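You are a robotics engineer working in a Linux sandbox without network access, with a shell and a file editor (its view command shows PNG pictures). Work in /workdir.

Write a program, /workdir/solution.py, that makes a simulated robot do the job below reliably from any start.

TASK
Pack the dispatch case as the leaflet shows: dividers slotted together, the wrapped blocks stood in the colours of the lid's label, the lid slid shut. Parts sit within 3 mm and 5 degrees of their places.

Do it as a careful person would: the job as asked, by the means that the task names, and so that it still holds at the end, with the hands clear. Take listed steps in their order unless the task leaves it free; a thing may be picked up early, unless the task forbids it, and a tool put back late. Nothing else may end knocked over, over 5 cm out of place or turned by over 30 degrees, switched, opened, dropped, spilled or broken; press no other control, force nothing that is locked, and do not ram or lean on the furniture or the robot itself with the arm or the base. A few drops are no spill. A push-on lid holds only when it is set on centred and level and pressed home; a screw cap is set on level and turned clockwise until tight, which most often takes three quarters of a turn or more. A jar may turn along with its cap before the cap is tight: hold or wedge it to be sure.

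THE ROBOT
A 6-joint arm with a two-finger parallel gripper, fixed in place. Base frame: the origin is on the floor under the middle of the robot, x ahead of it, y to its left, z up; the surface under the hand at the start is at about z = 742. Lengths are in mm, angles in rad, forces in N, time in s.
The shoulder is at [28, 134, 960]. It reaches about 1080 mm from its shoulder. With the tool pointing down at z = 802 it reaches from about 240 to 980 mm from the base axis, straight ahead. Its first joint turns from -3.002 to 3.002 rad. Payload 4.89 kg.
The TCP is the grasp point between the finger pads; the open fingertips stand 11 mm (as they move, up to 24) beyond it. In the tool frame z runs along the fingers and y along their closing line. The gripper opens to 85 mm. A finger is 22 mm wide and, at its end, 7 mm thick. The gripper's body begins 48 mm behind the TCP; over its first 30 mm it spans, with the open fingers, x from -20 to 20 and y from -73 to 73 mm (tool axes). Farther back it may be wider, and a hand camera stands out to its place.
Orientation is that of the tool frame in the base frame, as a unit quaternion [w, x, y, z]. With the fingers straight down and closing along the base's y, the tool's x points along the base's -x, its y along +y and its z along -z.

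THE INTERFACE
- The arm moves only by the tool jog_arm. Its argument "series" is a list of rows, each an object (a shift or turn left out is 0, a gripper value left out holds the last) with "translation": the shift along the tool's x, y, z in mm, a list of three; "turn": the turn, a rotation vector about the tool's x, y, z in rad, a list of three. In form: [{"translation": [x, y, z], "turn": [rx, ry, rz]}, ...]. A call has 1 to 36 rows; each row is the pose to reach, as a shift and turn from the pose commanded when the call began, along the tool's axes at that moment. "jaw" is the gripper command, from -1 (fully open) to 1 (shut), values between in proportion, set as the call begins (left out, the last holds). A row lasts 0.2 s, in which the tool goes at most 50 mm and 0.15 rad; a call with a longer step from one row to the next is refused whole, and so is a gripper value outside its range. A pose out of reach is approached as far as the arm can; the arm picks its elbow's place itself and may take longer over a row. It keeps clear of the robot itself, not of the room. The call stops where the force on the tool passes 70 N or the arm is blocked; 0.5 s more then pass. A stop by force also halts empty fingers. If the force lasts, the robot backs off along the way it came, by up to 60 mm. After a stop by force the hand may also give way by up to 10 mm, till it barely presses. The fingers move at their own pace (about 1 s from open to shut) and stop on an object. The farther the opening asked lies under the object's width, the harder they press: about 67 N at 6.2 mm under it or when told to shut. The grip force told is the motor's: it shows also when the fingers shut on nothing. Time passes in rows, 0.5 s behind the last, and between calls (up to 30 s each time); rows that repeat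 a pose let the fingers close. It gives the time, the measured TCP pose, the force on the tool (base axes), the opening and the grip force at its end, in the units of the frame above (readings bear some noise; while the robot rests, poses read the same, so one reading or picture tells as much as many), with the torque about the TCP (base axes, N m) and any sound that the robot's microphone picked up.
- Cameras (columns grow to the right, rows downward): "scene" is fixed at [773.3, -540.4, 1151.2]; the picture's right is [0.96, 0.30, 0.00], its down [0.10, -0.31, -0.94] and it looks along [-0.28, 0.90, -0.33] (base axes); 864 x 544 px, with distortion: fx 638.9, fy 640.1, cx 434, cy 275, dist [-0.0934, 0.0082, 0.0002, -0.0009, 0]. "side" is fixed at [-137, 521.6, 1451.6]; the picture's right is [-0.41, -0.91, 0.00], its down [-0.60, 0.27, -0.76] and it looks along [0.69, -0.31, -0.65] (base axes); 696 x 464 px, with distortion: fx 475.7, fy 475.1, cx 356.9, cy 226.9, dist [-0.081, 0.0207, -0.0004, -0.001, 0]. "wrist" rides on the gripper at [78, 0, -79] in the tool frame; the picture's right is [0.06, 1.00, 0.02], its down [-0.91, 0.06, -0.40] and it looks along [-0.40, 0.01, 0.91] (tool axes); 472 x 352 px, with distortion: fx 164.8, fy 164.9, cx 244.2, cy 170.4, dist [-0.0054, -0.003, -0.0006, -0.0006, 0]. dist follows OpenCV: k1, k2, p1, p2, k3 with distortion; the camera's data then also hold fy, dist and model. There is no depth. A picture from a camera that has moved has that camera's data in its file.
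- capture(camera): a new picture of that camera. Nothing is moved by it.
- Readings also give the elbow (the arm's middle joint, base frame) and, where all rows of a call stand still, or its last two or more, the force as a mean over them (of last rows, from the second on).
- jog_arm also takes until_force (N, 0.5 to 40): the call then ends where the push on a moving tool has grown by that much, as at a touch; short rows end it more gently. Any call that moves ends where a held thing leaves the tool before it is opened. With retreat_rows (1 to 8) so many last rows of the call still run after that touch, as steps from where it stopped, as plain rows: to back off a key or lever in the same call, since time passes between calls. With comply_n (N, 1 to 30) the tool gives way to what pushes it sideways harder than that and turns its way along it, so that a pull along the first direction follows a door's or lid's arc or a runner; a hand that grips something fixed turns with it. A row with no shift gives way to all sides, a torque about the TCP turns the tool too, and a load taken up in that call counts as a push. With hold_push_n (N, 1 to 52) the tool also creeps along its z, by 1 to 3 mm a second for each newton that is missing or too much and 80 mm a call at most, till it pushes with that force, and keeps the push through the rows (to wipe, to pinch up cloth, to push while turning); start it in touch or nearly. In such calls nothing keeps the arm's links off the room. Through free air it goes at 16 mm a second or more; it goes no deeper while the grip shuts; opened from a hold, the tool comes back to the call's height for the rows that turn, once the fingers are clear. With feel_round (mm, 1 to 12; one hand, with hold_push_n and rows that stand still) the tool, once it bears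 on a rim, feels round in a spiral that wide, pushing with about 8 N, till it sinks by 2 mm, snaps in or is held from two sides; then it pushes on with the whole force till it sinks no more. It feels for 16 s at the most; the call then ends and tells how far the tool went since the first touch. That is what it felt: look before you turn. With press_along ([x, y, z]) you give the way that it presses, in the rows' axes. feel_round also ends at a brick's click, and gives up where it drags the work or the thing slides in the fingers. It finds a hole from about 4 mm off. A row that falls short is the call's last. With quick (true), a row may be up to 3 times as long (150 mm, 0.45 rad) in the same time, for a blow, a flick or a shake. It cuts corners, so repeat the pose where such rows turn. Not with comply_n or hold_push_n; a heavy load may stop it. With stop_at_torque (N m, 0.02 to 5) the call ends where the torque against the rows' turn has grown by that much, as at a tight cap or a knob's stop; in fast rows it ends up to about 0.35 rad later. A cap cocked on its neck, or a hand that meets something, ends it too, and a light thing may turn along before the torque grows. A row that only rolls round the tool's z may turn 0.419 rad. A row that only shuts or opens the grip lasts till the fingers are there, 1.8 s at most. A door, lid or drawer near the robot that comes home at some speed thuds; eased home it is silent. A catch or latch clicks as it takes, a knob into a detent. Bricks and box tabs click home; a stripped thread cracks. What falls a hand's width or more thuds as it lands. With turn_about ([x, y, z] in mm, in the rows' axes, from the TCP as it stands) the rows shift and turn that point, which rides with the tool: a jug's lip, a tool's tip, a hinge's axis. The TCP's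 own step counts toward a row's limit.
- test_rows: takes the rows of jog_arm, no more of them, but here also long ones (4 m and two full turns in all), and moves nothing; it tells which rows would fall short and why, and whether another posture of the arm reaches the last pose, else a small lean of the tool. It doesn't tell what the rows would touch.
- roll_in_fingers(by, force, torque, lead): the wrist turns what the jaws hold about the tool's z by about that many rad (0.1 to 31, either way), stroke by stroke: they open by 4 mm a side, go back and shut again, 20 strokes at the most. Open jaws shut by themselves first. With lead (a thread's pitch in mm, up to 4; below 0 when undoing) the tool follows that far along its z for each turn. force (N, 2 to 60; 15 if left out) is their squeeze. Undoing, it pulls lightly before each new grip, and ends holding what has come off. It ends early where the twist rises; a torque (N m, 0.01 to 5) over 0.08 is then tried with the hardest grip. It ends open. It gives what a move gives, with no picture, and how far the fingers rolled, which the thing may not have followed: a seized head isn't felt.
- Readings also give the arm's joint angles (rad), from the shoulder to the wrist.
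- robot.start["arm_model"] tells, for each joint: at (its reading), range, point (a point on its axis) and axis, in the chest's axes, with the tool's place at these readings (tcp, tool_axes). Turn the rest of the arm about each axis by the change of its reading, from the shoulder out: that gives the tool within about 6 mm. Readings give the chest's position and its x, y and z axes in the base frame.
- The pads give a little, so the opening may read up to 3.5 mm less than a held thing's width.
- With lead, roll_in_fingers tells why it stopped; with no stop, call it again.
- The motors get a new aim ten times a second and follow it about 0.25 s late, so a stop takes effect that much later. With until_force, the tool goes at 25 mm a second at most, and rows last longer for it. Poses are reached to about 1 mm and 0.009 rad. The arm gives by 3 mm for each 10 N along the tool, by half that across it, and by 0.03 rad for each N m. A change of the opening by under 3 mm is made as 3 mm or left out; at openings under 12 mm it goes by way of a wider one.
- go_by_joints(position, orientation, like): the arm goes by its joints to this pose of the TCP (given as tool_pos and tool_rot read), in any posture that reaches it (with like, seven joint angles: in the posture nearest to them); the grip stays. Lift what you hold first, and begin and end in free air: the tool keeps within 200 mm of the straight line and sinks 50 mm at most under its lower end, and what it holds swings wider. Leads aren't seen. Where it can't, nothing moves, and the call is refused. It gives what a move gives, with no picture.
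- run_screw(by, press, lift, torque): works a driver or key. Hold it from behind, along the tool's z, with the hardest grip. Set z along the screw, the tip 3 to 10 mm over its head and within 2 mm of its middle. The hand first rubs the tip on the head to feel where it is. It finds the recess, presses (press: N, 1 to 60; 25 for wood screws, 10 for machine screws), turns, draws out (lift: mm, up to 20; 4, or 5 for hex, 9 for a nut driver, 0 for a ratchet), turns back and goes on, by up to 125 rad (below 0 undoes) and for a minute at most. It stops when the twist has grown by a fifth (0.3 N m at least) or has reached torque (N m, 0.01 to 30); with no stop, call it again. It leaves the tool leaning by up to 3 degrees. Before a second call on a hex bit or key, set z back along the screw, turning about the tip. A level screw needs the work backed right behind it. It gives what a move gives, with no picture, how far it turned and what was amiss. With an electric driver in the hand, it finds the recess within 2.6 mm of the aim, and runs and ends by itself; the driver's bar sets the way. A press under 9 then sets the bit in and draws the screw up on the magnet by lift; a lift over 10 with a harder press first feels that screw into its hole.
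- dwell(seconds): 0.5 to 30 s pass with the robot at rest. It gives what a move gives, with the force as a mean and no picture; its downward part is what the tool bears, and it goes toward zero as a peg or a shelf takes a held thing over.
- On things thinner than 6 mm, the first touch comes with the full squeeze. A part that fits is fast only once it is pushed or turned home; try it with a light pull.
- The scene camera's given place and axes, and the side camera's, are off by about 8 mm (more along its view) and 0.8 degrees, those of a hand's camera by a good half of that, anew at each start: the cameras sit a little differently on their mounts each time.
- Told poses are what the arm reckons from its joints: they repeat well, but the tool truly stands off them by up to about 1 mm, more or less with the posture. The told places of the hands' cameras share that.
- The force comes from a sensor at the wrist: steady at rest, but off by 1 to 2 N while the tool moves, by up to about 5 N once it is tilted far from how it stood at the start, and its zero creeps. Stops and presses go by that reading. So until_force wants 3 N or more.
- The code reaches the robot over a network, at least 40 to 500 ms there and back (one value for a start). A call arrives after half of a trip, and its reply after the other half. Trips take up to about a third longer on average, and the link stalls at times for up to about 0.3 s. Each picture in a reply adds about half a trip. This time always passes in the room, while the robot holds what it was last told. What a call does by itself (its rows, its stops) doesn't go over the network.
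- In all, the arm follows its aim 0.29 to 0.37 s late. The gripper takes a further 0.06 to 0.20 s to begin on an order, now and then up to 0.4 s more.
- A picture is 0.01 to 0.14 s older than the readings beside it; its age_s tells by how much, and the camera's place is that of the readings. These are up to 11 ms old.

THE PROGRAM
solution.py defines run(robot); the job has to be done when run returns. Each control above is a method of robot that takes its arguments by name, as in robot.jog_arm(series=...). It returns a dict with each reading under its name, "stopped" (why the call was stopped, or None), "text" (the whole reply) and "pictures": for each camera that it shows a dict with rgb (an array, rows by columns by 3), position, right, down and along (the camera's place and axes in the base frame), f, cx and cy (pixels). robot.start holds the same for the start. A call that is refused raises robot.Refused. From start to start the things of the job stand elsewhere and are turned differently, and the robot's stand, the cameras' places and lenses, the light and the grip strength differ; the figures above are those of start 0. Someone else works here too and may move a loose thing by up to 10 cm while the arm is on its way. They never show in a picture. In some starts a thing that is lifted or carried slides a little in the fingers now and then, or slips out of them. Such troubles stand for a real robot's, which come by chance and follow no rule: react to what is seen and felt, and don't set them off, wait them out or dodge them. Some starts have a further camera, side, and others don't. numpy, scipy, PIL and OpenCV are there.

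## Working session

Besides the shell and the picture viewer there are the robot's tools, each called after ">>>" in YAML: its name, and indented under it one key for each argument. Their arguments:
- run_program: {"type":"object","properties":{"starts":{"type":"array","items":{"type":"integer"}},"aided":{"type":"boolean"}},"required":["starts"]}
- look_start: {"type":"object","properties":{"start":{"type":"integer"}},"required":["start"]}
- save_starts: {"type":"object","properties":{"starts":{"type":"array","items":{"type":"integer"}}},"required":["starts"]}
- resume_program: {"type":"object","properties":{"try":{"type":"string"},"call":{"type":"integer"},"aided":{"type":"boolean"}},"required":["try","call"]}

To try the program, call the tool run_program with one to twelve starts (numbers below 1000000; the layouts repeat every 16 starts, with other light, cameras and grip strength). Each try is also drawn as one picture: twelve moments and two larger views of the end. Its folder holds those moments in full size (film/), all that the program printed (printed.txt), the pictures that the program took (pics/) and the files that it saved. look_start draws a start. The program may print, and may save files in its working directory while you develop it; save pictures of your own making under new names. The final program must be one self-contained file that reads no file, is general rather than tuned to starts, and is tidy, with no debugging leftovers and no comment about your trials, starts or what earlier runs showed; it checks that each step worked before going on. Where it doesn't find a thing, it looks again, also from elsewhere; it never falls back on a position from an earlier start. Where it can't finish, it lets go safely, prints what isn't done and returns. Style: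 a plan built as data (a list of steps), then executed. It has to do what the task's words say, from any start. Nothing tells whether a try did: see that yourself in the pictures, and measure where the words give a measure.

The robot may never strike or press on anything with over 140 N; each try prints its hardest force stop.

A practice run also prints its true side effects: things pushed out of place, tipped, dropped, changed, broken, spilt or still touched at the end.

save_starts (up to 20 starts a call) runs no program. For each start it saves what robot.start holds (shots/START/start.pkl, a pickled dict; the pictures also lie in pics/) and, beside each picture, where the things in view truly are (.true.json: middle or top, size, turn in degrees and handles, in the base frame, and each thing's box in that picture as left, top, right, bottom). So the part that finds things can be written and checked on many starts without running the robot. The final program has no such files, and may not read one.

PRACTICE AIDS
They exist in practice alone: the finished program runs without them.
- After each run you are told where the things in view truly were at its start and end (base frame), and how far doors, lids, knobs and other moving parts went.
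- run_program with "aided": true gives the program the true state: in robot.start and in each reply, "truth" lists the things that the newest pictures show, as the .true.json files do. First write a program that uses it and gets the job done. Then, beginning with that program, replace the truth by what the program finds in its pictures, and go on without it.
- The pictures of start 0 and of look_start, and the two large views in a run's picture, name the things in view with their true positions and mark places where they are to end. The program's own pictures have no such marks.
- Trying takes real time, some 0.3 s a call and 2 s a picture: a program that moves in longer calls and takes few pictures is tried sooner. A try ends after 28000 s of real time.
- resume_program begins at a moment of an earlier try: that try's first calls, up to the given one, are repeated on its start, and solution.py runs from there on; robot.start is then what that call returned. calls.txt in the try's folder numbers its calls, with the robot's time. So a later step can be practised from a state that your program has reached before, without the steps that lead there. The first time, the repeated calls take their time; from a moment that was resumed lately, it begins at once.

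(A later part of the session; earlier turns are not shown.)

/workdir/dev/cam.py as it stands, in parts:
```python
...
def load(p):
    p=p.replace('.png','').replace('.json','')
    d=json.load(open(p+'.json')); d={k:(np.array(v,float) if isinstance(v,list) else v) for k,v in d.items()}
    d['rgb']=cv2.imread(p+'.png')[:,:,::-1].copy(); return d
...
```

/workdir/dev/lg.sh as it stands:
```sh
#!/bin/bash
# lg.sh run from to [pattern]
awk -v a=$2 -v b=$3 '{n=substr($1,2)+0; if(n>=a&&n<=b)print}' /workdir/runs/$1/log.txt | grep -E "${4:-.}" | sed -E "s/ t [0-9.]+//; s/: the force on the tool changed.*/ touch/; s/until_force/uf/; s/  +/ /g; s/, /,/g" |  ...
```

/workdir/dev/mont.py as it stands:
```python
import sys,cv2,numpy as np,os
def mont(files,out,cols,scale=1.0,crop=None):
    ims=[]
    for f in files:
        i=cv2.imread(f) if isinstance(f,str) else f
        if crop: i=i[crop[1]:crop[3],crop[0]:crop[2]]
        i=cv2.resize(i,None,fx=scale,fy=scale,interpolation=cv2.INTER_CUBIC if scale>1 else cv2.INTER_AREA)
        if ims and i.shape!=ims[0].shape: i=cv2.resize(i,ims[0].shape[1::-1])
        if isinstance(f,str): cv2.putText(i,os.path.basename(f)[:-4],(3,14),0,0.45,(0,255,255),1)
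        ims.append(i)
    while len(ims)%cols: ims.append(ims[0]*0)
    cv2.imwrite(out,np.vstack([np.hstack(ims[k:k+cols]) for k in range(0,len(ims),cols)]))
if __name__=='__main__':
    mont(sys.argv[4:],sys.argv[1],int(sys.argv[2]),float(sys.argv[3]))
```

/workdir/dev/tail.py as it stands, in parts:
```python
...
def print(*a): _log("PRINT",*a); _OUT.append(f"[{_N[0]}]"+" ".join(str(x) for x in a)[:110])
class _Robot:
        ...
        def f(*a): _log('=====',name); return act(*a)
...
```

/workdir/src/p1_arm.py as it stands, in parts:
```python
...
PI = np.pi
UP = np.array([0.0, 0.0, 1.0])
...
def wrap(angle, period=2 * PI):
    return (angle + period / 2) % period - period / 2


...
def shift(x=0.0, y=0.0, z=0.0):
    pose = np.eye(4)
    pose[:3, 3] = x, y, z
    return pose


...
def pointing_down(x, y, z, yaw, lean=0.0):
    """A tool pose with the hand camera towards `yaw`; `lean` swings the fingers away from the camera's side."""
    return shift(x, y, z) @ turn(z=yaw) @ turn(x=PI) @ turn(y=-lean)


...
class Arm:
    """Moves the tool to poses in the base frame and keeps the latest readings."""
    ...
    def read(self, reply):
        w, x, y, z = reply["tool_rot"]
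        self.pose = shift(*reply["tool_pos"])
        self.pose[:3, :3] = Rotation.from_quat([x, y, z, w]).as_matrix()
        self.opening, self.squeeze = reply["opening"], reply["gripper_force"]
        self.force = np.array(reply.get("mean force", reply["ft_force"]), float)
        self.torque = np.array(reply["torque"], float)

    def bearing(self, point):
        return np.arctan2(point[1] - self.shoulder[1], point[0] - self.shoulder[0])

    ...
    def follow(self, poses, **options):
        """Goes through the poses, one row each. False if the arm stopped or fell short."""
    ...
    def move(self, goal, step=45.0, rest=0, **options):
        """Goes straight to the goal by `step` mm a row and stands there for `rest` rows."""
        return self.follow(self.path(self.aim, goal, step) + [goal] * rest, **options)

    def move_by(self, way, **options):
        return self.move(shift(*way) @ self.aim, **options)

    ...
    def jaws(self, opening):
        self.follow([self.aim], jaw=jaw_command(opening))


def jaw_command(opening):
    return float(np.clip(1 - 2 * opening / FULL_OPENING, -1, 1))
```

View /workdir/start0/pics/000_scene.png

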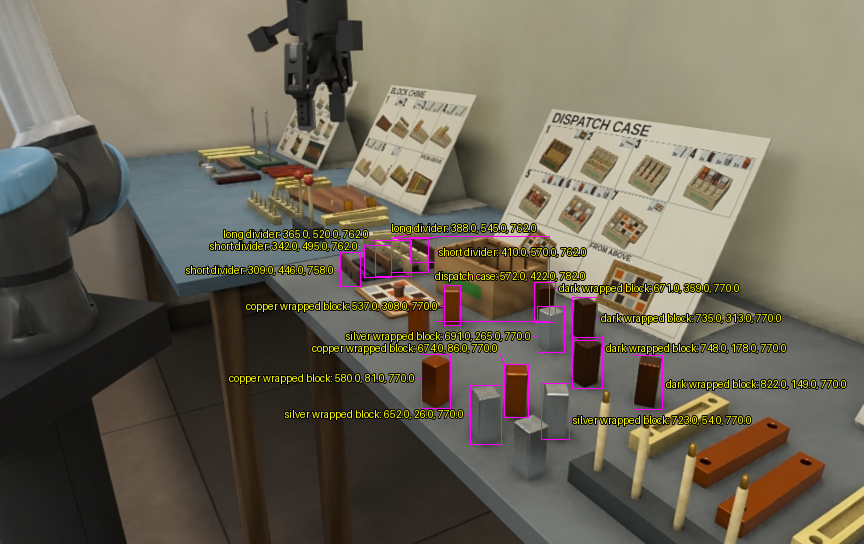

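```bash
cd /workdir; for s in 0 4; do dev/lg.sh 011_start$s 158 200 "jaw" 200; done; grep -h "'jaw'" runs/011_start*/log.txt | sed -E "s/.*'jaw': ([-0-9.]+)\}.* op ([0-9.]+) ([0-9.]+).*/\1 \2 \3/" | sort -n | uniq | awk '{printf "%.1f:%s/%s  ", (1-$1)*42.5,$2,$3}'; grep -il "block" runs/00[1-6]*/printed.txt
```

```text
[158] let_go 950 1 {'jaw': 0.7} [599.3,401.7,794.0] F [0.02,-0.45,-0.13] T [0.12,-0.03,0.0] op 12.8 0.1 
[161] travel 696 6 {'jaw': 1.0} [598.2,402.4,865.6] F [-0.3,-0.6,0.2] T [0.1,-0.05,-0.01] op 0.0 53.7 
[166] travel 696 13 {'jaw': 0.15} [673.5,84.7,863.8] F [0.2,0.1,-0.4] T [0.0,0.03,-0.02] op 36.0 0.0 
[170] take 941 1 {'jaw': 0.55} [673.7,84.8,809.5] F [-0.3,-0.65,0.11] T [0.09,-0.03,-0.02] op 20.8 7.5 
[171] let_go 950 1 {'jaw': 0.27} [673.7,84.8,809.5] F [-0.24,-0.65,-0.01] T [0.1,-0.03,-0.02] op 31.2 0.0 
[191] travel 696 14 {'jaw': 0.15} [505.1,242.3,863.8] F [-0.1,0.0,0.0] T [-0.02,-0.01,0.0] op 36.0 0.1 
[195] take 941 1 {'jaw': 0.55} [505.0,243.6,809.3] F [-0.14,-0.27,0.65] T [0.01,0.02,0.01] op 20.8 8.0 
[196] let_go 950 1 {'jaw': 0.27} [504.8,243.5,808.3] F [0.16,-0.27,0.78] T [0.01,0.01,0.01] op 31.2 0.1 
[159] travel 696 14 {'jaw': 0.13} [581.4,521.2,866.8] F [0.0,0.3,0.5] T [-0.03,0.0,0.01] op 36.8 0.1 
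[163] take 941 1 {'jaw': 0.53} [582.0,521.8,812.4] F [0.07,0.69,0.74] T [-0.11,0.02,-0.02] op 22.4 5.8 
[164] let_go 950 1 {'jaw': 0.25} [582.0,521.8,812.4] F [0.09,0.7,0.64] T [-0.1,-0.05,-0.03] op 32.1 0.0 
[184] travel 696 18 {'jaw': 0.13} [581.9,686.1,867.7] F [0.0,0.4,0.3] T [-0.07,0.01,-0.01] op 36.8 0.0 
[188] take 941 1 {'jaw': 0.53} [582.4,687.0,813.5] F [0.03,0.37,2.33] T [-0.05,0.03,0.0] op 22.4 6.3 
[189] let_go 950 1 {'jaw': 0.25} [582.2,687.1,812.5] F [0.21,0.51,1.7] T [-0.05,0.02,-0.01] op 32.1 0.0 
37.0:36.8/0.0  37.0:36.8/0.1  36.1:36.0/0.0  36.1:36.0/0.1  36.1:36.5/0.0  31.9:32.1/0.0  31.0:31.2/0.0  31.0:31.2/0.1  22.1:22.0/0.1  22.1:22.0/0.2  21.7:21.9/0.0  21.7:21.9/0.1  21.7:22.1/0.0  21.7:22.1/0.1  20.0:22.4/5.8  20.0:22.4/6.3  19.1:20.8/6.8  19.1:20.8/7.5  19.1:20.8/8.0  13.2:12.7/0.0  13.2:12.7/0.1  12.8:12.8/0.0  12.8:12.8/0.1  12.8:12.8/0.3  0.0:0.0/17.8  0.0:0.0/18.3  0.0:0.0/18.4  0.0:0.0/18.5  0.0:0.0/18.7  0.0:0.0/38.8  0.0:0.0/42.6  0.0:0.0/42.7  0.0:0.0/49.0  0.0:0.0/53.5  0.0:0.0/53.6  0.0:0.0/53.7  0.0:0.0/53.9  0.0:0.0/66.7  0.0:0.0/71.2  0.0:0.0/72.2  0.0:0.0/72.4  0.0:5.6/21.4  0.0:5.6/21.6  0.0:5.6/64.3  0.0:5.6/64.4  0.0:5.6/64.6  0.0:5.6/64.9  0.0:5.6/88.3  0.0:5.6/88.4  0.0:5.6/88.7  0.0:5.6/89.4  0.0:5.8/50.5  0.0:5.8/50.8  0.0:5.8/50.9  0.0:6.0/21.6  0.0:6.0/22.2  runs/003_start9/printed.txt
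```

```bash
cd /workdir; grep -i -m12 "block" runs/003_start9/printed.txt | cut -c1-260; ls shots/0/pics; python3 -c "
import json
for s in (0,4):
    t=json.load(open(f'shots/{s}/pics/000_scene.true.json'))
    t=t if isinstance(t,list) else t.get('things',t)
    for x in t:
        if 'block' in x['name']: print(x); break
"; cat runs/011_start0/printed.txt | head; grep -E "^ *(169|170|171) " runs/011_start0/calls.txt | cut -c1-300
```

```text
[{'name': 'dispatch case', 'centre': [227.0, 751.0, 782.0], 'size': [160.0, 124.0, 84.0], 'yaw': -21.0, 'tilt': 0, 'foot_top_z': [740.0, 824.0]}, {'name': 'long divider', 'centre': [12.0, 728.0, 761.0], 'size': [146.0, 6.0, 34.0], 'yaw': -5.0, 'tilt': 0, 'foot
000_scene.json
000_scene.png
000_scene.true.json
000_side.json
000_side.png
000_side.true.json
000_wrist.json
000_wrist.png
000_wrist.true.json
{'name': 'copper wrapped block', 'centre': [674.0, 86.0, 770.0], 'size': [24.0, 24.0, 56.0], 'yaw': -166.0, 'tilt': 0, 'foot_top_z': [742.0, 798.0], 'box': [504, 364, 528, 417]}
{'name': 'copper wrapped block', 'centre': [582.0, 522.0, 774.0], 'size': [25.0, 25.0, 58.0], 'yaw': 69.0, 'tilt': 0, 'foot_top_z': [745.0, 803.0], 'box': [599, 386, 639, 452]}
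[196]stand block 1 of row 1: the fingers didn't close on the part
[221]stand block 1 of row 1: the fingers didn't close on the part
[221]Not done: stand block 1 of row 1; stand block 2 of row 1; stand block 3 of row 1; stand block 4 of row 1; stan cpu 45
169 335.3 s jog_arm
170 336.9 s jog_arm
171 338.2 s jog_arm
```

```bash
cd /workdir; cat > solution.py <<'E'
def run(robot):
    Z={"translation":[0,0,0],"turn":[0,0,0]}
    def j(op,n=3):
        r=robot.jog_arm(series=[Z]*n,jaw=max(-1,min(1,1-2*op/85))); print(op,r['opening'],r['gripper_force'],r['tool_pos'],r.get('mean force'))
    for op in (25,22,19,19,16,13,0,0):
        j(op)
    robot.capture(camera='wrist'); robot.capture(camera='scene')
    r=robot.jog_arm(series=[{"translation":[0,0,-10*k],"turn":[0,0,0]} for k in (1,2,3,4,4,4,4,4)]); print(r['opening'],r['gripper_force'],r['mean force'])
    robot.capture(camera='wrist'); robot.capture(camera='scene')
    r=robot.jog_arm(series=[{"translation":[0,0,10*k],"turn":[0,0,0]} for k in (1,2,3,4,4,4)]); print(r['opening'],r['gripper_force'],r['mean force'])
    j(36)
    r=robot.jog_arm(series=[{"translation":[0,0,-10*k],"turn":[0,0,0]} for k in (1,2,3,4,4,4,4,4)]); print(r['opening'],r['gripper_force'],r['mean force'])
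    robot.capture(camera='wrist'); robot.capture(camera='scene')
E
```

```text
(no output)
```

>>> resume_program:
  try: "011_start0"
  call: 169

```text
start 0: the program ran to its end; ended at 358 s after 18 calls; force stops 0; side effects: case block broken; picture: runs/012_start0/film.png
truly, at the start (base frame, mm): dispatch case middle [572.0, 422.0, 782.0], turned -37.0 degrees; long divider middle [365.0, 520.0, 762.0], turned -42.0 degrees; long divider middle [388.0, 545.0, 762.0], turned -42.0 degrees; short divider middle [309.0, 446.0, 758.0], turned -49.0 degrees; short divider middle [342.0, 495.0, 762.0], turned -42.0 degrees; short divider middle [410.0, 570.0, 762.0], turned -42.0 degrees; copper wrapped block middle [674.0, 86.0, 770.0], turned -166.0 degrees; silver wrapped block middle [723.0, 54.0, 770.0], turned -166.0 degrees; dark wrapped block middle [822.0, 149.0, 770.0], turned -7.0 degrees; silver wrapped block middle [691.0, 265.0, 770.0], turned 47.0 degrees; dark wrapped block middle [748.0, 178.0, 770.0], turned 139.0 degrees; copper wrapped block middle [537.0, 308.0, 770.0], turned 16.0 degrees; copper wrapped block middle [580.0, 81.0, 770.0], turned 61.0 degrees; dark wrapped block middle [671.0, 359.0, 770.0], turned -68.0 degrees; silver wrapped block middle [652.0, 26.0, 770.0], turned 34.0 degrees; dark wrapped block middle [735.0, 313.0, 770.0], turned 126.0 degrees
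truly, at the end (base frame, mm): dispatch case middle [573.0, 423.0, 782.0], turned -37.0 degrees; long divider middle [563.0, 410.0, 766.0], turned -37.0 degrees; long divider middle [583.0, 437.0, 766.0], turned -37.0 degrees; short divider middle [546.0, 444.0, 766.0], turned -127.0 degrees; short divider middle [601.0, 404.0, 766.0], turned 53.0 degrees; short divider middle [572.0, 423.0, 766.0], turned 53.0 degrees; copper wrapped block middle [674.0, 86.0, 770.0], turned -165.0 degrees; silver wrapped block middle [723.0, 54.0, 770.0], turned -166.0 degrees; dark wrapped block middle [822.0, 149.0, 770.0], turned -7.0 degrees; silver wrapped block middle [691.0, 265.0, 770.0], turned 47.0 degrees; dark wrapped block middle [748.0, 178.0, 770.0], turned 139.0 degrees; copper wrapped block middle [537.0, 308.0, 770.0], turned 16.0 degrees; copper wrapped block middle [580.0, 81.0, 770.0], turned 61.0 degrees; dark wrapped block middle [671.0, 359.0, 770.0], turned -68.0 degrees; silver wrapped block middle [652.0, 26.0, 770.0], turned 34.0 degrees; dark wrapped block middle [735.0, 313.0, 770.0], turned 126.0 degrees
25 24.8 0.0 [673.6, 85.0, 809.2] [-0.25, -0.68, -0.15]
22 22.4 5.2 [673.6, 85.0, 809.3] [-0.23, -0.69, 0.07]
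19 19.2 0.0 [673.9, 84.8, 808.5] [-0.23, -0.65, 0.05]
19 19.2 0.1 [673.9, 84.8, 808.6] [-0.3, -0.68, 0.09]
16 16.3 1.0 [673.9, 84.8, 808.6] [-0.24, -0.71, 0.11]
13 14.7 11.1 [673.9, 84.9, 808.6] [-0.3, -0.75, 0.15]
0 11.5 66.4 [673.9, 84.9, 808.6] [-0.31, -0.69, 0.1]
0 11.5 66.4 [673.9, 84.9, 808.6] [-0.28, -0.7, 0.08]
11.5 66.5 [0.08, -0.71, -0.58]
11.5 66.2 [0.17, -0.92, 0.52]
36 36.0 0.0 [673.4, 84.8, 808.6] [0.0, -0.77, 0.57]
36.0 0.1 [-0.08, -0.57, -0.16]
```

```bash
cd /workdir; cat > solution.py <<'E'
def run(robot):
    Z={"translation":[0,0,0],"turn":[0,0,0]}
    def j(op,n=1):
        r=robot.jog_arm(series=[Z]*n,jaw=max(-1,min(1,1-2*op/85))); return r
    for op in (24.2,23.7,23.2,22.7,22.2,21.7):
        r=j(op); a=(op,r['opening'],r['gripper_force'])
        r=robot.jog_arm(series=[{"translation":[0,0,-10*k],"turn":[0,0,0]} for k in (1,2,3,3,3,3)]); b=(r['opening'],r['gripper_force'],r['mean force'][2])
        r=robot.dwell(seconds=10); c=(r['opening'],r['gripper_force'])
        robot.capture(camera='scene')
        r=robot.jog_arm(series=[{"translation":[0,0,10*k],"turn":[0,0,0]} for k in (1,2,3,3)])
        r=j(36); print(a,b,c,r['mean force'][2] if 'mean force' in r else '')
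E
```

```text
(no output)
```

>>> resume_program:
  try: "011_start0"
  call: 169

```text
start 0: the program ran to its end; ended at 438 s after 36 calls; force stops 0; side effects: case block broken; the hand isn't clear of case block; picture: runs/013_start0/film.png
truly, at the start (base frame, mm): dispatch case middle [572.0, 422.0, 782.0], turned -37.0 degrees; long divider middle [365.0, 520.0, 762.0], turned -42.0 degrees; long divider middle [388.0, 545.0, 762.0], turned -42.0 degrees; short divider middle [309.0, 446.0, 758.0], turned -49.0 degrees; short divider middle [342.0, 495.0, 762.0], turned -42.0 degrees; short divider middle [410.0, 570.0, 762.0], turned -42.0 degrees; copper wrapped block middle [674.0, 86.0, 770.0], turned -166.0 degrees; silver wrapped block middle [723.0, 54.0, 770.0], turned -166.0 degrees; dark wrapped block middle [822.0, 149.0, 770.0], turned -7.0 degrees; silver wrapped block middle [691.0, 265.0, 770.0], turned 47.0 degrees; dark wrapped block middle [748.0, 178.0, 770.0], turned 139.0 degrees; copper wrapped block middle [537.0, 308.0, 770.0], turned 16.0 degrees; copper wrapped block middle [580.0, 81.0, 770.0], turned 61.0 degrees; dark wrapped block middle [671.0, 359.0, 770.0], turned -68.0 degrees; silver wrapped block middle [652.0, 26.0, 770.0], turned 34.0 degrees; dark wrapped block middle [735.0, 313.0, 770.0], turned 126.0 degrees
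truly, at the end (base frame, mm): dispatch case middle [573.0, 423.0, 782.0], turned -37.0 degrees; long divider middle [563.0, 410.0, 766.0], turned -37.0 degrees; long divider middle [583.0, 437.0, 766.0], turned -37.0 degrees; short divider middle [601.0, 404.0, 766.0], turned 53.0 degrees; short divider middle [572.0, 423.0, 766.0], turned 53.0 degrees; copper wrapped block middle [675.0, 87.0, 770.0], turned -165.0 degrees; silver wrapped block middle [723.0, 54.0, 770.0], turned -166.0 degrees; dark wrapped block middle [822.0, 149.0, 770.0], turned -7.0 degrees; silver wrapped block middle [691.0, 265.0, 770.0], turned 47.0 degrees; dark wrapped block middle [748.0, 178.0, 770.0], turned 139.0 degrees; copper wrapped block middle [537.0, 308.0, 770.0], turned 16.0 degrees; copper wrapped block middle [580.0, 81.0, 770.0], turned 61.0 degrees; dark wrapped block middle [671.0, 359.0, 770.0], turned -68.0 degrees; silver wrapped block middle [652.0, 26.0, 770.0], turned 34.0 degrees; dark wrapped block middle [735.0, 313.0, 770.0], turned 126.0 degrees; silver wrapped block middle [707.0, -19.0, 770.0], turned -43.0 degrees
(24.2, 24.0, 0.9) (24.0, 0.7, -0.2) (24.0, 0.9) 0.21
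(23.7, 24.3, 0.9) (24.3, 1.3, -0.36) (24.3, 1.5) -0.13
(23.2, 23.7, 2.3) (23.7, 2.0, -0.39) (23.7, 1.9) 0.09
(22.7, 23.7, 4.2) (23.7, 4.7, -0.7) (23.7, 4.7) -0.02
(22.2, 23.2, 5.0) (23.2, 5.5, -0.26) (23.2, 5.3) 0.24
(21.7, 22.1, 0.0) (22.1, 0.2, -0.44) (22.1, 0.0) 0.21
```

```bash
cd /workdir; ls runs/013_start0/pics | grep png | tr '\n' ' '; cd dev; python3 -c "
from mont import *
import glob
mont(sorted(glob.glob('../runs/013_start0/pics/*scene.png'))+sorted(glob.glob('../runs/012_start0/pics/*scene.png'))[-3:],'a.png',5,1.6,(455,270,580,430))"
cd ..; cat > solution.py <<'E'
def run(robot):
    Z={"translation":[0,0,0],"turn":[0,0,0]}
    def j(op,n=1):
        r=robot.jog_arm(series=[Z]*n,jaw=max(-1,min(1,1-2*op/85))); return r
    for op in (23.6,23.2,22.9,22.6):
        out=[]
        for wide in (28,28,28,32,32,36,36,36):
            j(wide); r=j(op); r2=robot.jog_arm(series=[Z]*2); out.append((r['opening'],r['gripper_force'],r2['gripper_force']))
        print(op,out)
    j(36)
    r=robot.jog_arm(series=[{"translation":[0,0,-20*k],"turn":[0,0,0]} for k in (1,2,3,4,5,6)])
E
```

```text
209_scene.png 215_scene.png 221_scene.png 227_scene.png 233_scene.png 239_scene.png 
```

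View /workdir/dev/a.png

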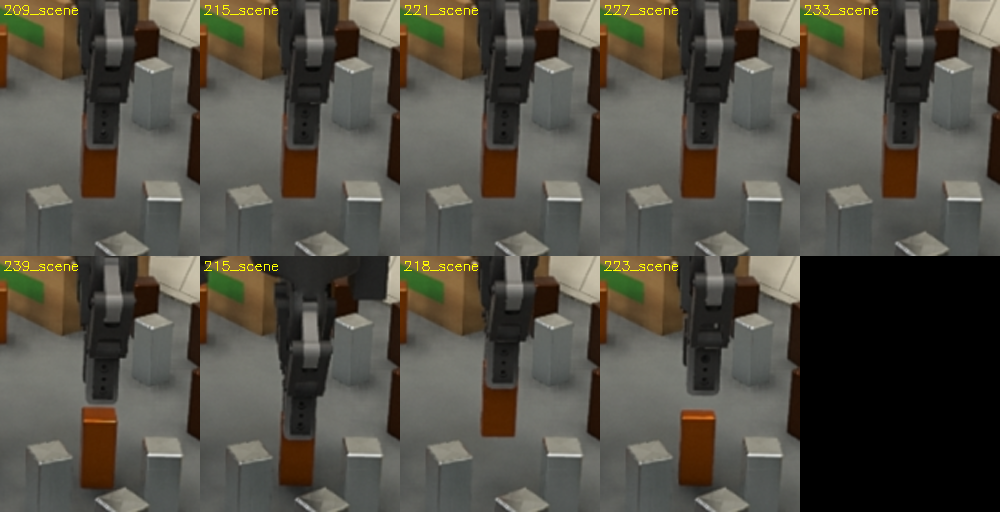

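>>> resume_program:
  try: "011_start0"
  call: 169

```text
start 0: the program ran to its end; ended at 455 s after 98 calls; force stops 0; side effects: case block broken; picture: runs/014_start0/film.png
truly, at the start (base frame, mm): dispatch case middle [572.0, 422.0, 782.0], turned -37.0 degrees; long divider middle [365.0, 520.0, 762.0], turned -42.0 degrees; long divider middle [388.0, 545.0, 762.0], turned -42.0 degrees; short divider middle [309.0, 446.0, 758.0], turned -49.0 degrees; short divider middle [342.0, 495.0, 762.0], turned -42.0 degrees; short divider middle [410.0, 570.0, 762.0], turned -42.0 degrees; copper wrapped block middle [674.0, 86.0, 770.0], turned -166.0 degrees; silver wrapped block middle [723.0, 54.0, 770.0], turned -166.0 degrees; dark wrapped block middle [822.0, 149.0, 770.0], turned -7.0 degrees; silver wrapped block middle [691.0, 265.0, 770.0], turned 47.0 degrees; dark wrapped block middle [748.0, 178.0, 770.0], turned 139.0 degrees; copper wrapped block middle [537.0, 308.0, 770.0], turned 16.0 degrees; copper wrapped block middle [580.0, 81.0, 770.0], turned 61.0 degrees; dark wrapped block middle [671.0, 359.0, 770.0], turned -68.0 degrees; silver wrapped block middle [652.0, 26.0, 770.0], turned 34.0 degrees; dark wrapped block middle [735.0, 313.0, 770.0], turned 126.0 degrees
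truly, at the end (base frame, mm): dispatch case middle [573.0, 423.0, 782.0], turned -37.0 degrees; long divider middle [563.0, 410.0, 766.0], turned -37.0 degrees; long divider middle [583.0, 437.0, 766.0], turned -37.0 degrees; short divider middle [546.0, 444.0, 766.0], turned -127.0 degrees; short divider middle [601.0, 404.0, 766.0], turned 53.0 degrees; short divider middle [572.0, 423.0, 766.0], turned 53.0 degrees; copper wrapped block middle [674.0, 86.0, 770.0], turned -166.0 degrees; silver wrapped block middle [723.0, 54.0, 770.0], turned -166.0 degrees; dark wrapped block middle [822.0, 149.0, 770.0], turned -7.0 degrees; silver wrapped block middle [691.0, 265.0, 770.0], turned 47.0 degrees; dark wrapped block middle [748.0, 178.0, 770.0], turned 139.0 degrees; copper wrapped block middle [537.0, 308.0, 770.0], turned 16.0 degrees; copper wrapped block middle [580.0, 81.0, 770.0], turned 61.0 degrees; dark wrapped block middle [671.0, 359.0, 770.0], turned -68.0 degrees; silver wrapped block middle [652.0, 26.0, 770.0], turned 34.0 degrees; dark wrapped block middle [735.0, 313.0, 770.0], turned 126.0 degrees
23.6 [(24.0, 0.4, 0.8), (24.3, 1.2, 1.1), (23.7, 2.2, 2.4), (24.0, 1.3, 1.4), (24.0, 0.8, 1.3), (24.0, 0.9, 0.9), (24.3, 1.3, 0.9), (23.7, 1.8, 1.5)]
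23.2 [(24.0, 1.3, 1.5), (23.7, 3.7, 3.8), (24.0, 1.8, 1.7), (24.0, 0.3, 0.9), (23.7, 3.0, 3.2), (24.0, 2.1, 2.0), (24.0, 1.3, 1.3), (23.7, 3.4, 3.8)]
22.9 [(22.7, 0.0, 0.1), (22.7, 0.2, 0.1), (22.7, 0.0, 0.0), (22.7, 0.0, 0.1), (22.7, 0.0, 0.1), (22.7, 0.1, 0.1), (22.7, 0.1, 0.0), (22.7, 0.0, 0.1)]
22.6 [(22.7, 0.1, 0.1), (22.7, 0.0, 0.0), (22.7, 0.0, 0.1), (22.7, 0.1, 0.0), (22.7, 0.0, 0.1), (22.7, 0.1, 0.1), (22.7, 0.0, 0.0), (22.7, 0.0, 0.1)]
```

```bash
cd /workdir; cat > dev/x1.py <<'E'

B=[(674,86,-166),(723,54,-166),(822,149,-7),(691,265,47),(748,178,139),(537,308,16),(580,81,61),(652,26,34),(707,-19,-43),(735,313,126)]
def run(robot):
    arm=Arm(robot)
    def rd(): return f"{arm.opening}/{arm.squeeze}"
    for (x,y,a),op in zip(B,(22.7,22.7,22.2,22.2,21.7,21.2,20.5,20,19.1,17.5)):
        arm.move_by(80*UP,step=25)
        yaw=PI+wrap(np.radians(a)-PI,PI/2)
        g=pointing_down(x,y,809.3,yaw)
        arm.move(shift(z=80)@g,jaw=jaw_command(34)); arm.move(g,step=20,rest=1)
        arm.jaws(op); out=[rd()]
        for k in range(2): arm.follow([arm.aim]); out.append(rd())
        arm.read(robot.dwell(seconds=8)); out.append(rd()); out.append('| probe')
        for p in np.arange(23.6,14,-0.75):
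            arm.jaws(30); arm.jaws(p)
            if arm.squeeze>0.5: out.append(f"{p:.1f}:"+rd()); break
        arm.jaws(34)
        print(op,*out)
    arm.move_by(120*UP,step=25)
E
cat src/p1_arm.py dev/x1.py > solution.py
```

```text
(no output)
```

>>> resume_program:
  try: "011_start0"
  call: 169

```text
start 0: the program ran to its end; ended at 617 s after 159 calls; force stops 0; side effects: case block broken; case block broken; case block broken; case block broken; picture: runs/015_start0/film.png
truly, at the start (base frame, mm): dispatch case middle [572.0, 422.0, 782.0], turned -37.0 degrees; long divider middle [365.0, 520.0, 762.0], turned -42.0 degrees; long divider middle [388.0, 545.0, 762.0], turned -42.0 degrees; short divider middle [309.0, 446.0, 758.0], turned -49.0 degrees; short divider middle [342.0, 495.0, 762.0], turned -42.0 degrees; short divider middle [410.0, 570.0, 762.0], turned -42.0 degrees; copper wrapped block middle [674.0, 86.0, 770.0], turned -166.0 degrees; silver wrapped block middle [723.0, 54.0, 770.0], turned -166.0 degrees; dark wrapped block middle [822.0, 149.0, 770.0], turned -7.0 degrees; silver wrapped block middle [691.0, 265.0, 770.0], turned 47.0 degrees; dark wrapped block middle [748.0, 178.0, 770.0], turned 139.0 degrees; copper wrapped block middle [537.0, 308.0, 770.0], turned 16.0 degrees; copper wrapped block middle [580.0, 81.0, 770.0], turned 61.0 degrees; dark wrapped block middle [671.0, 359.0, 770.0], turned -68.0 degrees; silver wrapped block middle [652.0, 26.0, 770.0], turned 34.0 degrees; dark wrapped block middle [735.0, 313.0, 770.0], turned 126.0 degrees
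truly, at the end (base frame, mm): dispatch case middle [573.0, 423.0, 782.0], turned -37.0 degrees; long divider middle [563.0, 410.0, 766.0], turned -37.0 degrees; long divider middle [583.0, 437.0, 766.0], turned -37.0 degrees; short divider middle [546.0, 444.0, 766.0], turned -127.0 degrees; short divider middle [601.0, 404.0, 766.0], turned 53.0 degrees; short divider middle [572.0, 423.0, 766.0], turned 53.0 degrees; copper wrapped block middle [674.0, 87.0, 770.0], turned -166.0 degrees; silver wrapped block middle [723.0, 55.0, 770.0], turned -166.0 degrees; dark wrapped block middle [822.0, 151.0, 770.0], turned -7.0 degrees; silver wrapped block middle [692.0, 265.0, 770.0], turned 47.0 degrees; dark wrapped block middle [748.0, 179.0, 770.0], turned 139.0 degrees; copper wrapped block middle [537.0, 309.0, 770.0], turned 16.0 degrees; copper wrapped block middle [581.0, 81.0, 770.0], turned 61.0 degrees; dark wrapped block middle [671.0, 359.0, 770.0], turned -68.0 degrees; silver wrapped block middle [652.0, 26.0, 770.0], turned 34.0 degrees; dark wrapped block middle [734.0, 314.0, 770.0], turned 126.0 degrees
22.7 22.4/0.2 22.4/0.1 22.4/0.1 22.4/0.1 | probe 19.9:19.5/1.1
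22.7 23.7/3.7 23.7/4.3 23.7/3.9 23.7/3.9 | probe 23.6:23.7/2.0
22.2 20.8/10.9 20.3/8.1 20.3/7.6 20.3/7.7 | probe 20.6:20.8/2.4
22.2 22.1/7.2 22.1/6.4 22.1/6.4 22.1/6.9 | probe 22.9:22.7/1.4
21.7 21.6/5.6 21.6/5.7 21.6/5.6 21.6/5.5 | probe 21.4:22.1/2.4
21.2 22.1/5.2 22.1/5.7 22.1/6.1 22.1/5.1 | probe 22.1:22.4/2.4
20.5 21.6/7.1 21.6/7.3 21.6/7.6 21.6/7.2 | probe 22.1:22.4/1.4
20 20.0/7.3 20.0/8.0 20.0/8.2 20.0/7.6 | probe 20.6:20.8/0.9
19.1 20.3/7.9 20.3/8.5 20.3/8.8 20.3/8.2 | probe 21.4:21.1/1.3
17.5 19.2/9.2 19.2/9.4 19.2/8.8 19.2/8.9 | probe 19.9:20.0/0.6
```

```bash
cd /workdir; grep -m3 " lid " runs/011_start0/log.txt | cut -c1-150;  grep -A4 -m1 STOCK runs/011_start0/log.txt | cut -c1-150; grep -A4 -m1 STOCK runs/011_start4/log.txt | cut -c1-150; grep -m1 -A1 "until_force" runs/011_start0/log.txt | cut -c1-200; grep -h -m1 -o "op 5.[0-9] .*" runs/011_start[0147]/log.txt
```

```text
[2]   fit find_lid lid  [433.5  375.5  731.61] 135.6 d [  0.42  -4.24 -10.39] [ 0.  0. 11.] sc 0.88
[2]   fit find_lid lid  [409.72 398.39 732.48] 135.6 d [-0.51 -3.61 -9.52] [ 0.  0. 10.] sc 0.58
[2]   fit find_lid lid  [457.39 352.48 730.87] 135.6 d [  1.19  -4.86 -11.13] [ 0.  0. 10.] sc 0.56
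[36] STOCK 12.4 z 742.1 scale 0.968 mount [-0.68 -2.84  0.18] [-2.98  4.03 -8.08]
[36]      case  [571.77 421.   742.13] -37.1 1.0 0.83
[36]      leaflet  [696.38 451.71 742.13] -39.6 1.0 0.71
[36]      lid  [429.53 371.72 742.13] 136.2 1.0 0.94
[36]      long cream [364.97 519.03 745.98] 137.6 1.0 0.57
[36] STOCK 13.0 z 744.1 scale 0.999 mount [2.92 2.83 4.14] [-0.04 -2.19 -0.8 ]
[36]      case  [238.39 635.23 744.14] 176.3 1.0 0.87
[36]      leaflet  [253.63 762.31 744.14] -1.2 1.0 0.73
[36]      lid  [331.13 451.61 744.14] 177.3 1.0 0.84
[36]      long cream [ 30.88 609.27 748.18] 177.3 1.0 0.66
[40] touch 912 21 {'until_force': 5} t 83.6 [516.9, 463.1, 844.5] F [-0.2, 0.1, 0.9] T [0.0, -0.03, 0.01] op 0.0 48.9 stopped in row 14: the force on the tool changed by as much as was asked; the comm
[41] rise 681 3  t 84.9 [516.6, 462.9, 917.4] F [-0.5, 0.0, -0.8] T [-0.01, -0.09, -0.01] op 0.0 49.3  
op 5.6 64.9  
op 5.8 50.8  
op 5.6 21.6  
op 5.6 88.7  
```

```bash
cd /workdir; cat > dev/x1.py <<'E'

def run(robot):
    arm=Arm(robot); f=open('x.txt','w')
    def rd(): return f"{arm.opening}/{arm.squeeze:.0f}"
    arm.move_by(100*UP,step=25)
    g=pointing_down(429.5,372.2,742+14+24,PI+0.5)
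    arm.move(shift(z=130)@g,jaw=jaw_command(34)); arm.move(g,step=20,rest=1)
    for op in np.arange(20.4,17.3,-0.2):
        out=[]
        for wide in (24,25,27,29,31,33,36):
            arm.jaws(wide); arm.jaws(op); out.append(rd())
        print(round(op,1),*out,file=f)
    print(robot.jog_arm(series=[{}],jaw=jaw_command(34))['text'],file=f)
    arm.move_by(120*UP,step=25)
    g=pointing_down(723,54,809.3,np.radians(-166))
    arm.move(shift(z=90)@g); arm.move(g,step=20,rest=1)
    for op in np.arange(24.3,23.05,-0.15):
        out=[]
        for wide in (28,29,30,31,32,33,34,36,38,40):
            arm.jaws(wide); arm.jaws(op); out.append(f"{arm.opening}/{arm.squeeze}")
        print(round(op,2),*out,file=f)
    arm.jaws(34); arm.move_by(120*UP,step=25); f.close()
E
cat src/p1_arm.py dev/x1.py > solution.py
```

```text
(no output)
```

>>> resume_program:
  try: "011_start0"
  call: 169

```text
start 0: the program ran to its end; ended at 873 s after 413 calls; force stops 0; side effects: case block broken; picture: runs/016_start0/film.png
truly, at the start (base frame, mm): dispatch case middle [572.0, 422.0, 782.0], turned -37.0 degrees; long divider middle [365.0, 520.0, 762.0], turned -42.0 degrees; long divider middle [388.0, 545.0, 762.0], turned -42.0 degrees; short divider middle [309.0, 446.0, 758.0], turned -49.0 degrees; short divider middle [342.0, 495.0, 762.0], turned -42.0 degrees; short divider middle [410.0, 570.0, 762.0], turned -42.0 degrees; copper wrapped block middle [674.0, 86.0, 770.0], turned -166.0 degrees; silver wrapped block middle [723.0, 54.0, 770.0], turned -166.0 degrees; dark wrapped block middle [822.0, 149.0, 770.0], turned -7.0 degrees; silver wrapped block middle [691.0, 265.0, 770.0], turned 47.0 degrees; dark wrapped block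 middle [748.0, 178.0, 770.0], turned 139.0 degrees; copper wrapped block middle [537.0, 308.0, 770.0], turned 16.0 degrees; copper wrapped block middle [580.0, 81.0, 770.0], turned 61.0 degrees; dark wrapped block middle [671.0, 359.0, 770.0], turned -68.0 degrees; silver wrapped block middle [652.0, 26.0, 770.0], turned 34.0 degrees; dark wrapped block middle [735.0, 313.0, 770.0], turned 126.0 degrees
truly, at the end (base frame, mm): dispatch case middle [573.0, 423.0, 782.0], turned -37.0 degrees; long divider middle [563.0, 410.0, 766.0], turned -37.0 degrees; long divider middle [583.0, 437.0, 766.0], turned -37.0 degrees; short divider middle [546.0, 444.0, 766.0], turned -127.0 degrees; short divider middle [601.0, 404.0, 766.0], turned 53.0 degrees; short divider middle [572.0, 423.0, 766.0], turned 53.0 degrees; copper wrapped block middle [674.0, 86.0, 770.0], turned -166.0 degrees; silver wrapped block middle [723.0, 55.0, 770.0], turned -166.0 degrees; dark wrapped block middle [822.0, 149.0, 770.0], turned -7.0 degrees; silver wrapped block middle [691.0, 265.0, 770.0], turned 47.0 degrees; dark wrapped block middle [748.0, 178.0, 770.0], turned 139.0 degrees; copper wrapped block middle [537.0, 308.0, 770.0], turned 16.0 degrees; copper wrapped block middle [580.0, 81.0, 770.0], turned 61.0 degrees; dark wrapped block middle [671.0, 359.0, 770.0], turned -68.0 degrees; silver wrapped block middle [652.0, 26.0, 770.0], turned 34.0 degrees; dark wrapped block middle [735.0, 313.0, 770.0], turned 126.0 degrees
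```

```bash
cd /workdir; cat runs/016_start0/x.txt
```

```text
20.4 20.3/2 20.3/1 20.3/0 20.3/0 20.3/0 20.3/0 20.3/0
20.2 20.3/0 20.3/0 20.3/0 20.3/0 20.3/0 20.3/0 20.3/0
20.0 20.3/0 20.3/0 20.3/0 20.3/2 20.3/2 20.3/0 20.3/0
19.8 20.3/0 20.3/2 20.3/2 20.3/1 20.3/1 20.3/0 20.3/3
19.6 20.3/2 20.3/2 20.3/3 20.3/2 20.3/1 20.3/1 20.3/3
19.4 20.3/1 20.3/4 20.3/2 20.3/5 20.3/2 20.3/1 20.3/4
19.2 20.3/1 20.3/4 19.5/37 20.3/3 20.3/5 20.3/2 20.3/4
19.0 19.5/35 20.3/5 20.3/5 20.3/3 20.3/5 20.3/5 20.3/3
18.8 19.5/42 19.5/34 20.3/7 20.3/6 20.3/7 20.3/7 19.5/42
18.6 20.3/7 20.3/5 20.3/9 20.3/8 20.3/5 20.3/6 20.3/6
18.4 20.3/14 20.3/17 20.3/17 20.3/16 20.3/15 20.3/16 20.3/17
18.2 20.3/17 20.3/17 20.3/17 20.3/17 20.3/17 20.3/16 20.3/17
18.0 20.3/16 20.3/15 20.3/18 20.3/17 20.3/17 20.3/18 20.3/16
17.8 20.3/17 20.3/17 20.3/17 20.3/16 20.3/14 20.3/13 20.3/17
17.6 20.3/14 20.3/19 20.3/17 20.3/17 20.3/14 20.3/20 20.3/14
17.4 20.3/13 20.3/13 20.3/13 20.3/13 20.3/14 20.3/13 20.3/13
time: 635.1
tool_pos: [428.7, 371.6, 780.1]
tool_rot: [0.001, -0.25, 0.968, -0.001]
ft_force: [0.8, -0.2, 0.5]
mean force: [0.65, -0.16, 0.25]
torque: [0.04, 0.1, -0.01]
opening: 33.9
gripper_force: 0.0
joint angles: [0.531, 0.443, 0.0, 2.091, 2.536, 1.573, 0.024]
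elbow: [213.0, 98.0, 1344.0]
joints allow a turn about the tool's z of: [2.967, -2.967]
chest position: [0.1, -0.0, 960.1]
chest axes: [[1.0, 0.0, 0.0], [0.0, 1.0, 0.0], [0.0, 0.0, 1.0]]
24.3 24.3/1.0 24.3/0.2 24.3/0.3 24.3/0.4 24.3/0.1 24.3/0.0 24.3/0.0 24.3/0.1 24.3/0.1 24.3/0.1
24.15 24.3/0.0 24.3/0.1 24.3/0.1 24.3/0.0 24.3/0.1 24.3/0.0 24.3/0.0 24.3/0.2 24.3/0.0 24.3/0.2
24.0 24.3/0.1 24.3/0.1 24.3/0.2 24.3/0.1 24.3/0.0 24.3/0.1 24.3/0.0 24.3/0.1 24.3/0.1 24.3/0.0
23.85 24.3/0.0 24.3/0.1 24.3/0.1 24.3/0.1 24.3/0.0 24.3/0.1 24.3/0.0 24.3/0.1 24.3/0.1 24.3/0.0
23.7 24.0/1.5 24.0/1.0 24.0/1.1 24.3/1.4 24.3/0.2 23.7/1.7 24.0/1.3 24.0/0.6 24.3/1.1 24.3/1.5
23.55 23.7/2.0 24.0/1.4 24.0/1.3 24.3/0.9 23.7/2.6 24.0/1.1 24.0/0.7 24.0/0.5 23.7/2.9 24.0/1.8
23.4 24.0/1.3 24.0/1.5 23.7/2.7 24.0/1.5 24.0/1.1 24.0/0.8 23.7/2.6 24.0/1.7 24.0/1.0 24.0/1.2
23.25 23.7/2.6 24.0/2.4 24.0/1.1 23.7/3.6 24.0/2.1 24.0/1.1 23.7/3.3 24.0/1.9 24.0/1.7 23.7/3.6
23.1 26.9/0.1 23.2/0.0 23.2/0.0 23.2/0.1 23.2/0.0 23.2/0.0 23.2/0.0 23.2/0.2 23.2/0.1 23.2/0.1
```

```bash
cd /workdir; grep -h -m1 STOCK runs/011_start[17]/log.txt | cut -c1-60; cat > dev/x1.py <<'E'

def run(robot):
    arm=Arm(robot); f=open('x.txt','w')
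    B=[t for t in robot.start['truth'] if 'block' in t['name'] and np.hypot(t['centre'][0]-28,t['centre'][1]-134)<800]
    arm.jaws(0); print('full',arm.squeeze,[t['size'] for t in robot.start['truth'][:3]],file=f)
    W=25*[t for t in robot.start['truth'] if 'case' in t['name']][0]['size'][0]/155
    out=[]
    for op in np.arange(25.0,23.0,-0.1):
        arm.jaws(31); arm.jaws(op); out.append(f"{op:.1f}:{arm.opening}")
    print('free',*out,file=f)
    for i,t in enumerate(B[:4]):
        x,y,_=t['centre']; b=arm.bearing((x,y))+PI
        g=pointing_down(x,y,t['foot_top_z'][1]+11,b+wrap(np.radians(t['yaw'])-b,PI/2))
        arm.move(shift(z=110)@g,jaw=jaw_command(36)); arm.move(g,step=20,rest=1)
        broken=False
        for op in np.arange(round(W-(0.1 if i==0 else 0.5),1),W-1.9,-0.1):
            out=[]; 
            for k in range(6):
                arm.jaws(31); arm.jaws(op); out.append((arm.opening,arm.squeeze))
            print(i,round(op,2),min(o for o,_ in out),max(o for o,_ in out),*[s for _,s in out],file=f)
            if op<W-0.9 and max(s for _,s in out[3:])<0.25: break
        arm.jaws(36); arm.move_by(110*UP,step=25)
    f.close()
E
cat src/p1_arm.py dev/x1.py > solution.py
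```

```text
[36] STOCK 12.7 z 749.7 scale 0.96 mount [ 4.22 -0.47 -1.57]
[36] STOCK 12.2 z 732.9 scale 0.977 mount [6.59 5.99 9.7 ] [
```

>>> run_program:
  starts: [4,7]
  aided: true

```text
start 4: the program ran to its end; ended at 465 s after 417 calls; force stops 0; side effects: case block broken; case block broken; case block broken; case block broken; picture: runs/017_start4/film.png
truly, at the start (base frame, mm): dispatch case middle [239.0, 636.0, 786.0], turned 176.0 degrees; long divider middle [31.0, 610.0, 766.0], turned 177.0 degrees; long divider middle [34.0, 680.0, 766.0], turned -3.0 degrees; short divider middle [28.0, 540.0, 766.0], turned -3.0 degrees; short divider middle [29.0, 575.0, 766.0], turned -3.0 degrees; short divider middle [33.0, 645.0, 766.0], turned 177.0 degrees; copper wrapped block middle [582.0, 522.0, 774.0], turned 69.0 degrees; silver wrapped block middle [488.0, 616.0, 774.0], turned -57.0 degrees; dark wrapped block middle [367.0, 693.0, 774.0], turned 150.0 degrees; silver wrapped block middle [334.0, 549.0, 774.0], turned 159.0 degrees; dark wrapped block middle [514.0, 665.0, 774.0], turned -107.0 degrees; copper wrapped block middle [473.0, 408.0, 774.0], turned 71.0 degrees; copper wrapped block middle [450.0, 697.0, 774.0], turned 75.0 degrees; dark wrapped block middle [503.0, 486.0, 774.0], turned 75.0 degrees; silver wrapped block middle [530.0, 733.0, 774.0], turned 89.0 degrees; dark wrapped block middle [604.0, 572.0, 774.0], turned -173.0 degrees
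truly, at the end (base frame, mm): dispatch case middle [239.0, 636.0, 786.0], turned 176.0 degrees; long divider middle [31.0, 610.0, 766.0], turned 177.0 degrees; long divider middle [34.0, 680.0, 766.0], turned -3.0 degrees; short divider middle [28.0, 540.0, 766.0], turned -3.0 degrees; short divider middle [29.0, 575.0, 766.0], turned -3.0 degrees; short divider middle [33.0, 645.0, 766.0], turned 177.0 degrees; copper wrapped block middle [582.0, 522.0, 774.0], turned 69.0 degrees; silver wrapped block middle [488.0, 615.0, 774.0], turned -57.0 degrees; dark wrapped block middle [368.0, 693.0, 774.0], turned 150.0 degrees; silver wrapped block middle [334.0, 549.0, 774.0], turned 159.0 degrees; dark wrapped block middle [514.0, 665.0, 774.0], turned -107.0 degrees; copper wrapped block middle [473.0, 408.0, 774.0], turned 71.0 degrees; copper wrapped block middle [450.0, 697.0, 774.0], turned 75.0 degrees; dark wrapped block middle [503.0, 486.0, 774.0], turned 75.0 degrees; silver wrapped block middle [530.0, 733.0, 774.0], turned 89.0 degrees; dark wrapped block middle [604.0, 572.0, 774.0], turned -173.0 degrees

start 7: the program ran to its end; ended at 784 s after 501 calls; force stops 0; side effects: case block broken; case block broken; case block broken; case block broken; picture: runs/017_start7/film.png
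truly, at the start (base frame, mm): dispatch case middle [605.0, 406.0, 772.0], turned -66.0 degrees; long divider middle [395.0, 568.0, 753.0], turned -41.0 degrees; long divider middle [418.0, 594.0, 753.0], turned -41.0 degrees; short divider middle [328.0, 491.0, 753.0], turned -41.0 degrees; short divider middle [351.0, 517.0, 753.0], turned -41.0 degrees; short divider middle [373.0, 542.0, 753.0], turned -41.0 degrees; copper wrapped block middle [652.0, 150.0, 761.0], turned -62.0 degrees; silver wrapped block middle [571.0, 170.0, 761.0], turned -66.0 degrees; dark wrapped block middle [787.0, 198.0, 761.0], turned -45.0 degrees; silver wrapped block middle [614.0, 195.0, 761.0], turned -33.0 degrees; dark wrapped block middle [670.0, 263.0, 761.0], turned 139.0 degrees; copper wrapped block middle [700.0, 19.0, 761.0], turned 120.0 degrees; copper wrapped block middle [703.0, 191.0, 761.0], turned -35.0 degrees; dark wrapped block middle [762.0, 154.0, 761.0], turned -66.0 degrees; silver wrapped block middle [397.0, 391.0, 761.0], turned 106.0 degrees; dark wrapped block middle [923.0, 262.0, 761.0], turned 8.0 degrees
truly, at the end (base frame, mm): dispatch case middle [605.0, 406.0, 772.0], turned -66.0 degrees; long divider middle [395.0, 568.0, 753.0], turned -41.0 degrees; long divider middle [418.0, 594.0, 753.0], turned -41.0 degrees; short divider middle [328.0, 491.0, 753.0], turned -41.0 degrees; short divider middle [351.0, 517.0, 753.0], turned -41.0 degrees; short divider middle [373.0, 542.0, 753.0], turned -41.0 degrees; copper wrapped block middle [652.0, 150.0, 761.0], turned -62.0 degrees; silver wrapped block middle [573.0, 170.0, 761.0], turned -66.0 degrees; dark wrapped block middle [787.0, 198.0, 761.0], turned -45.0 degrees; silver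 wrapped block middle [614.0, 195.0, 761.0], turned -33.0 degrees; dark wrapped block middle [670.0, 263.0, 761.0], turned 139.0 degrees; copper wrapped block middle [700.0, 19.0, 761.0], turned 120.0 degrees; copper wrapped block middle [703.0, 191.0, 761.0], turned -35.0 degrees; dark wrapped block middle [762.0, 154.0, 761.0], turned -66.0 degrees; silver wrapped block middle [397.0, 391.0, 761.0], turned 106.0 degrees; dark wrapped block middle [923.0, 262.0, 761.0], turned 8.0 degrees
```

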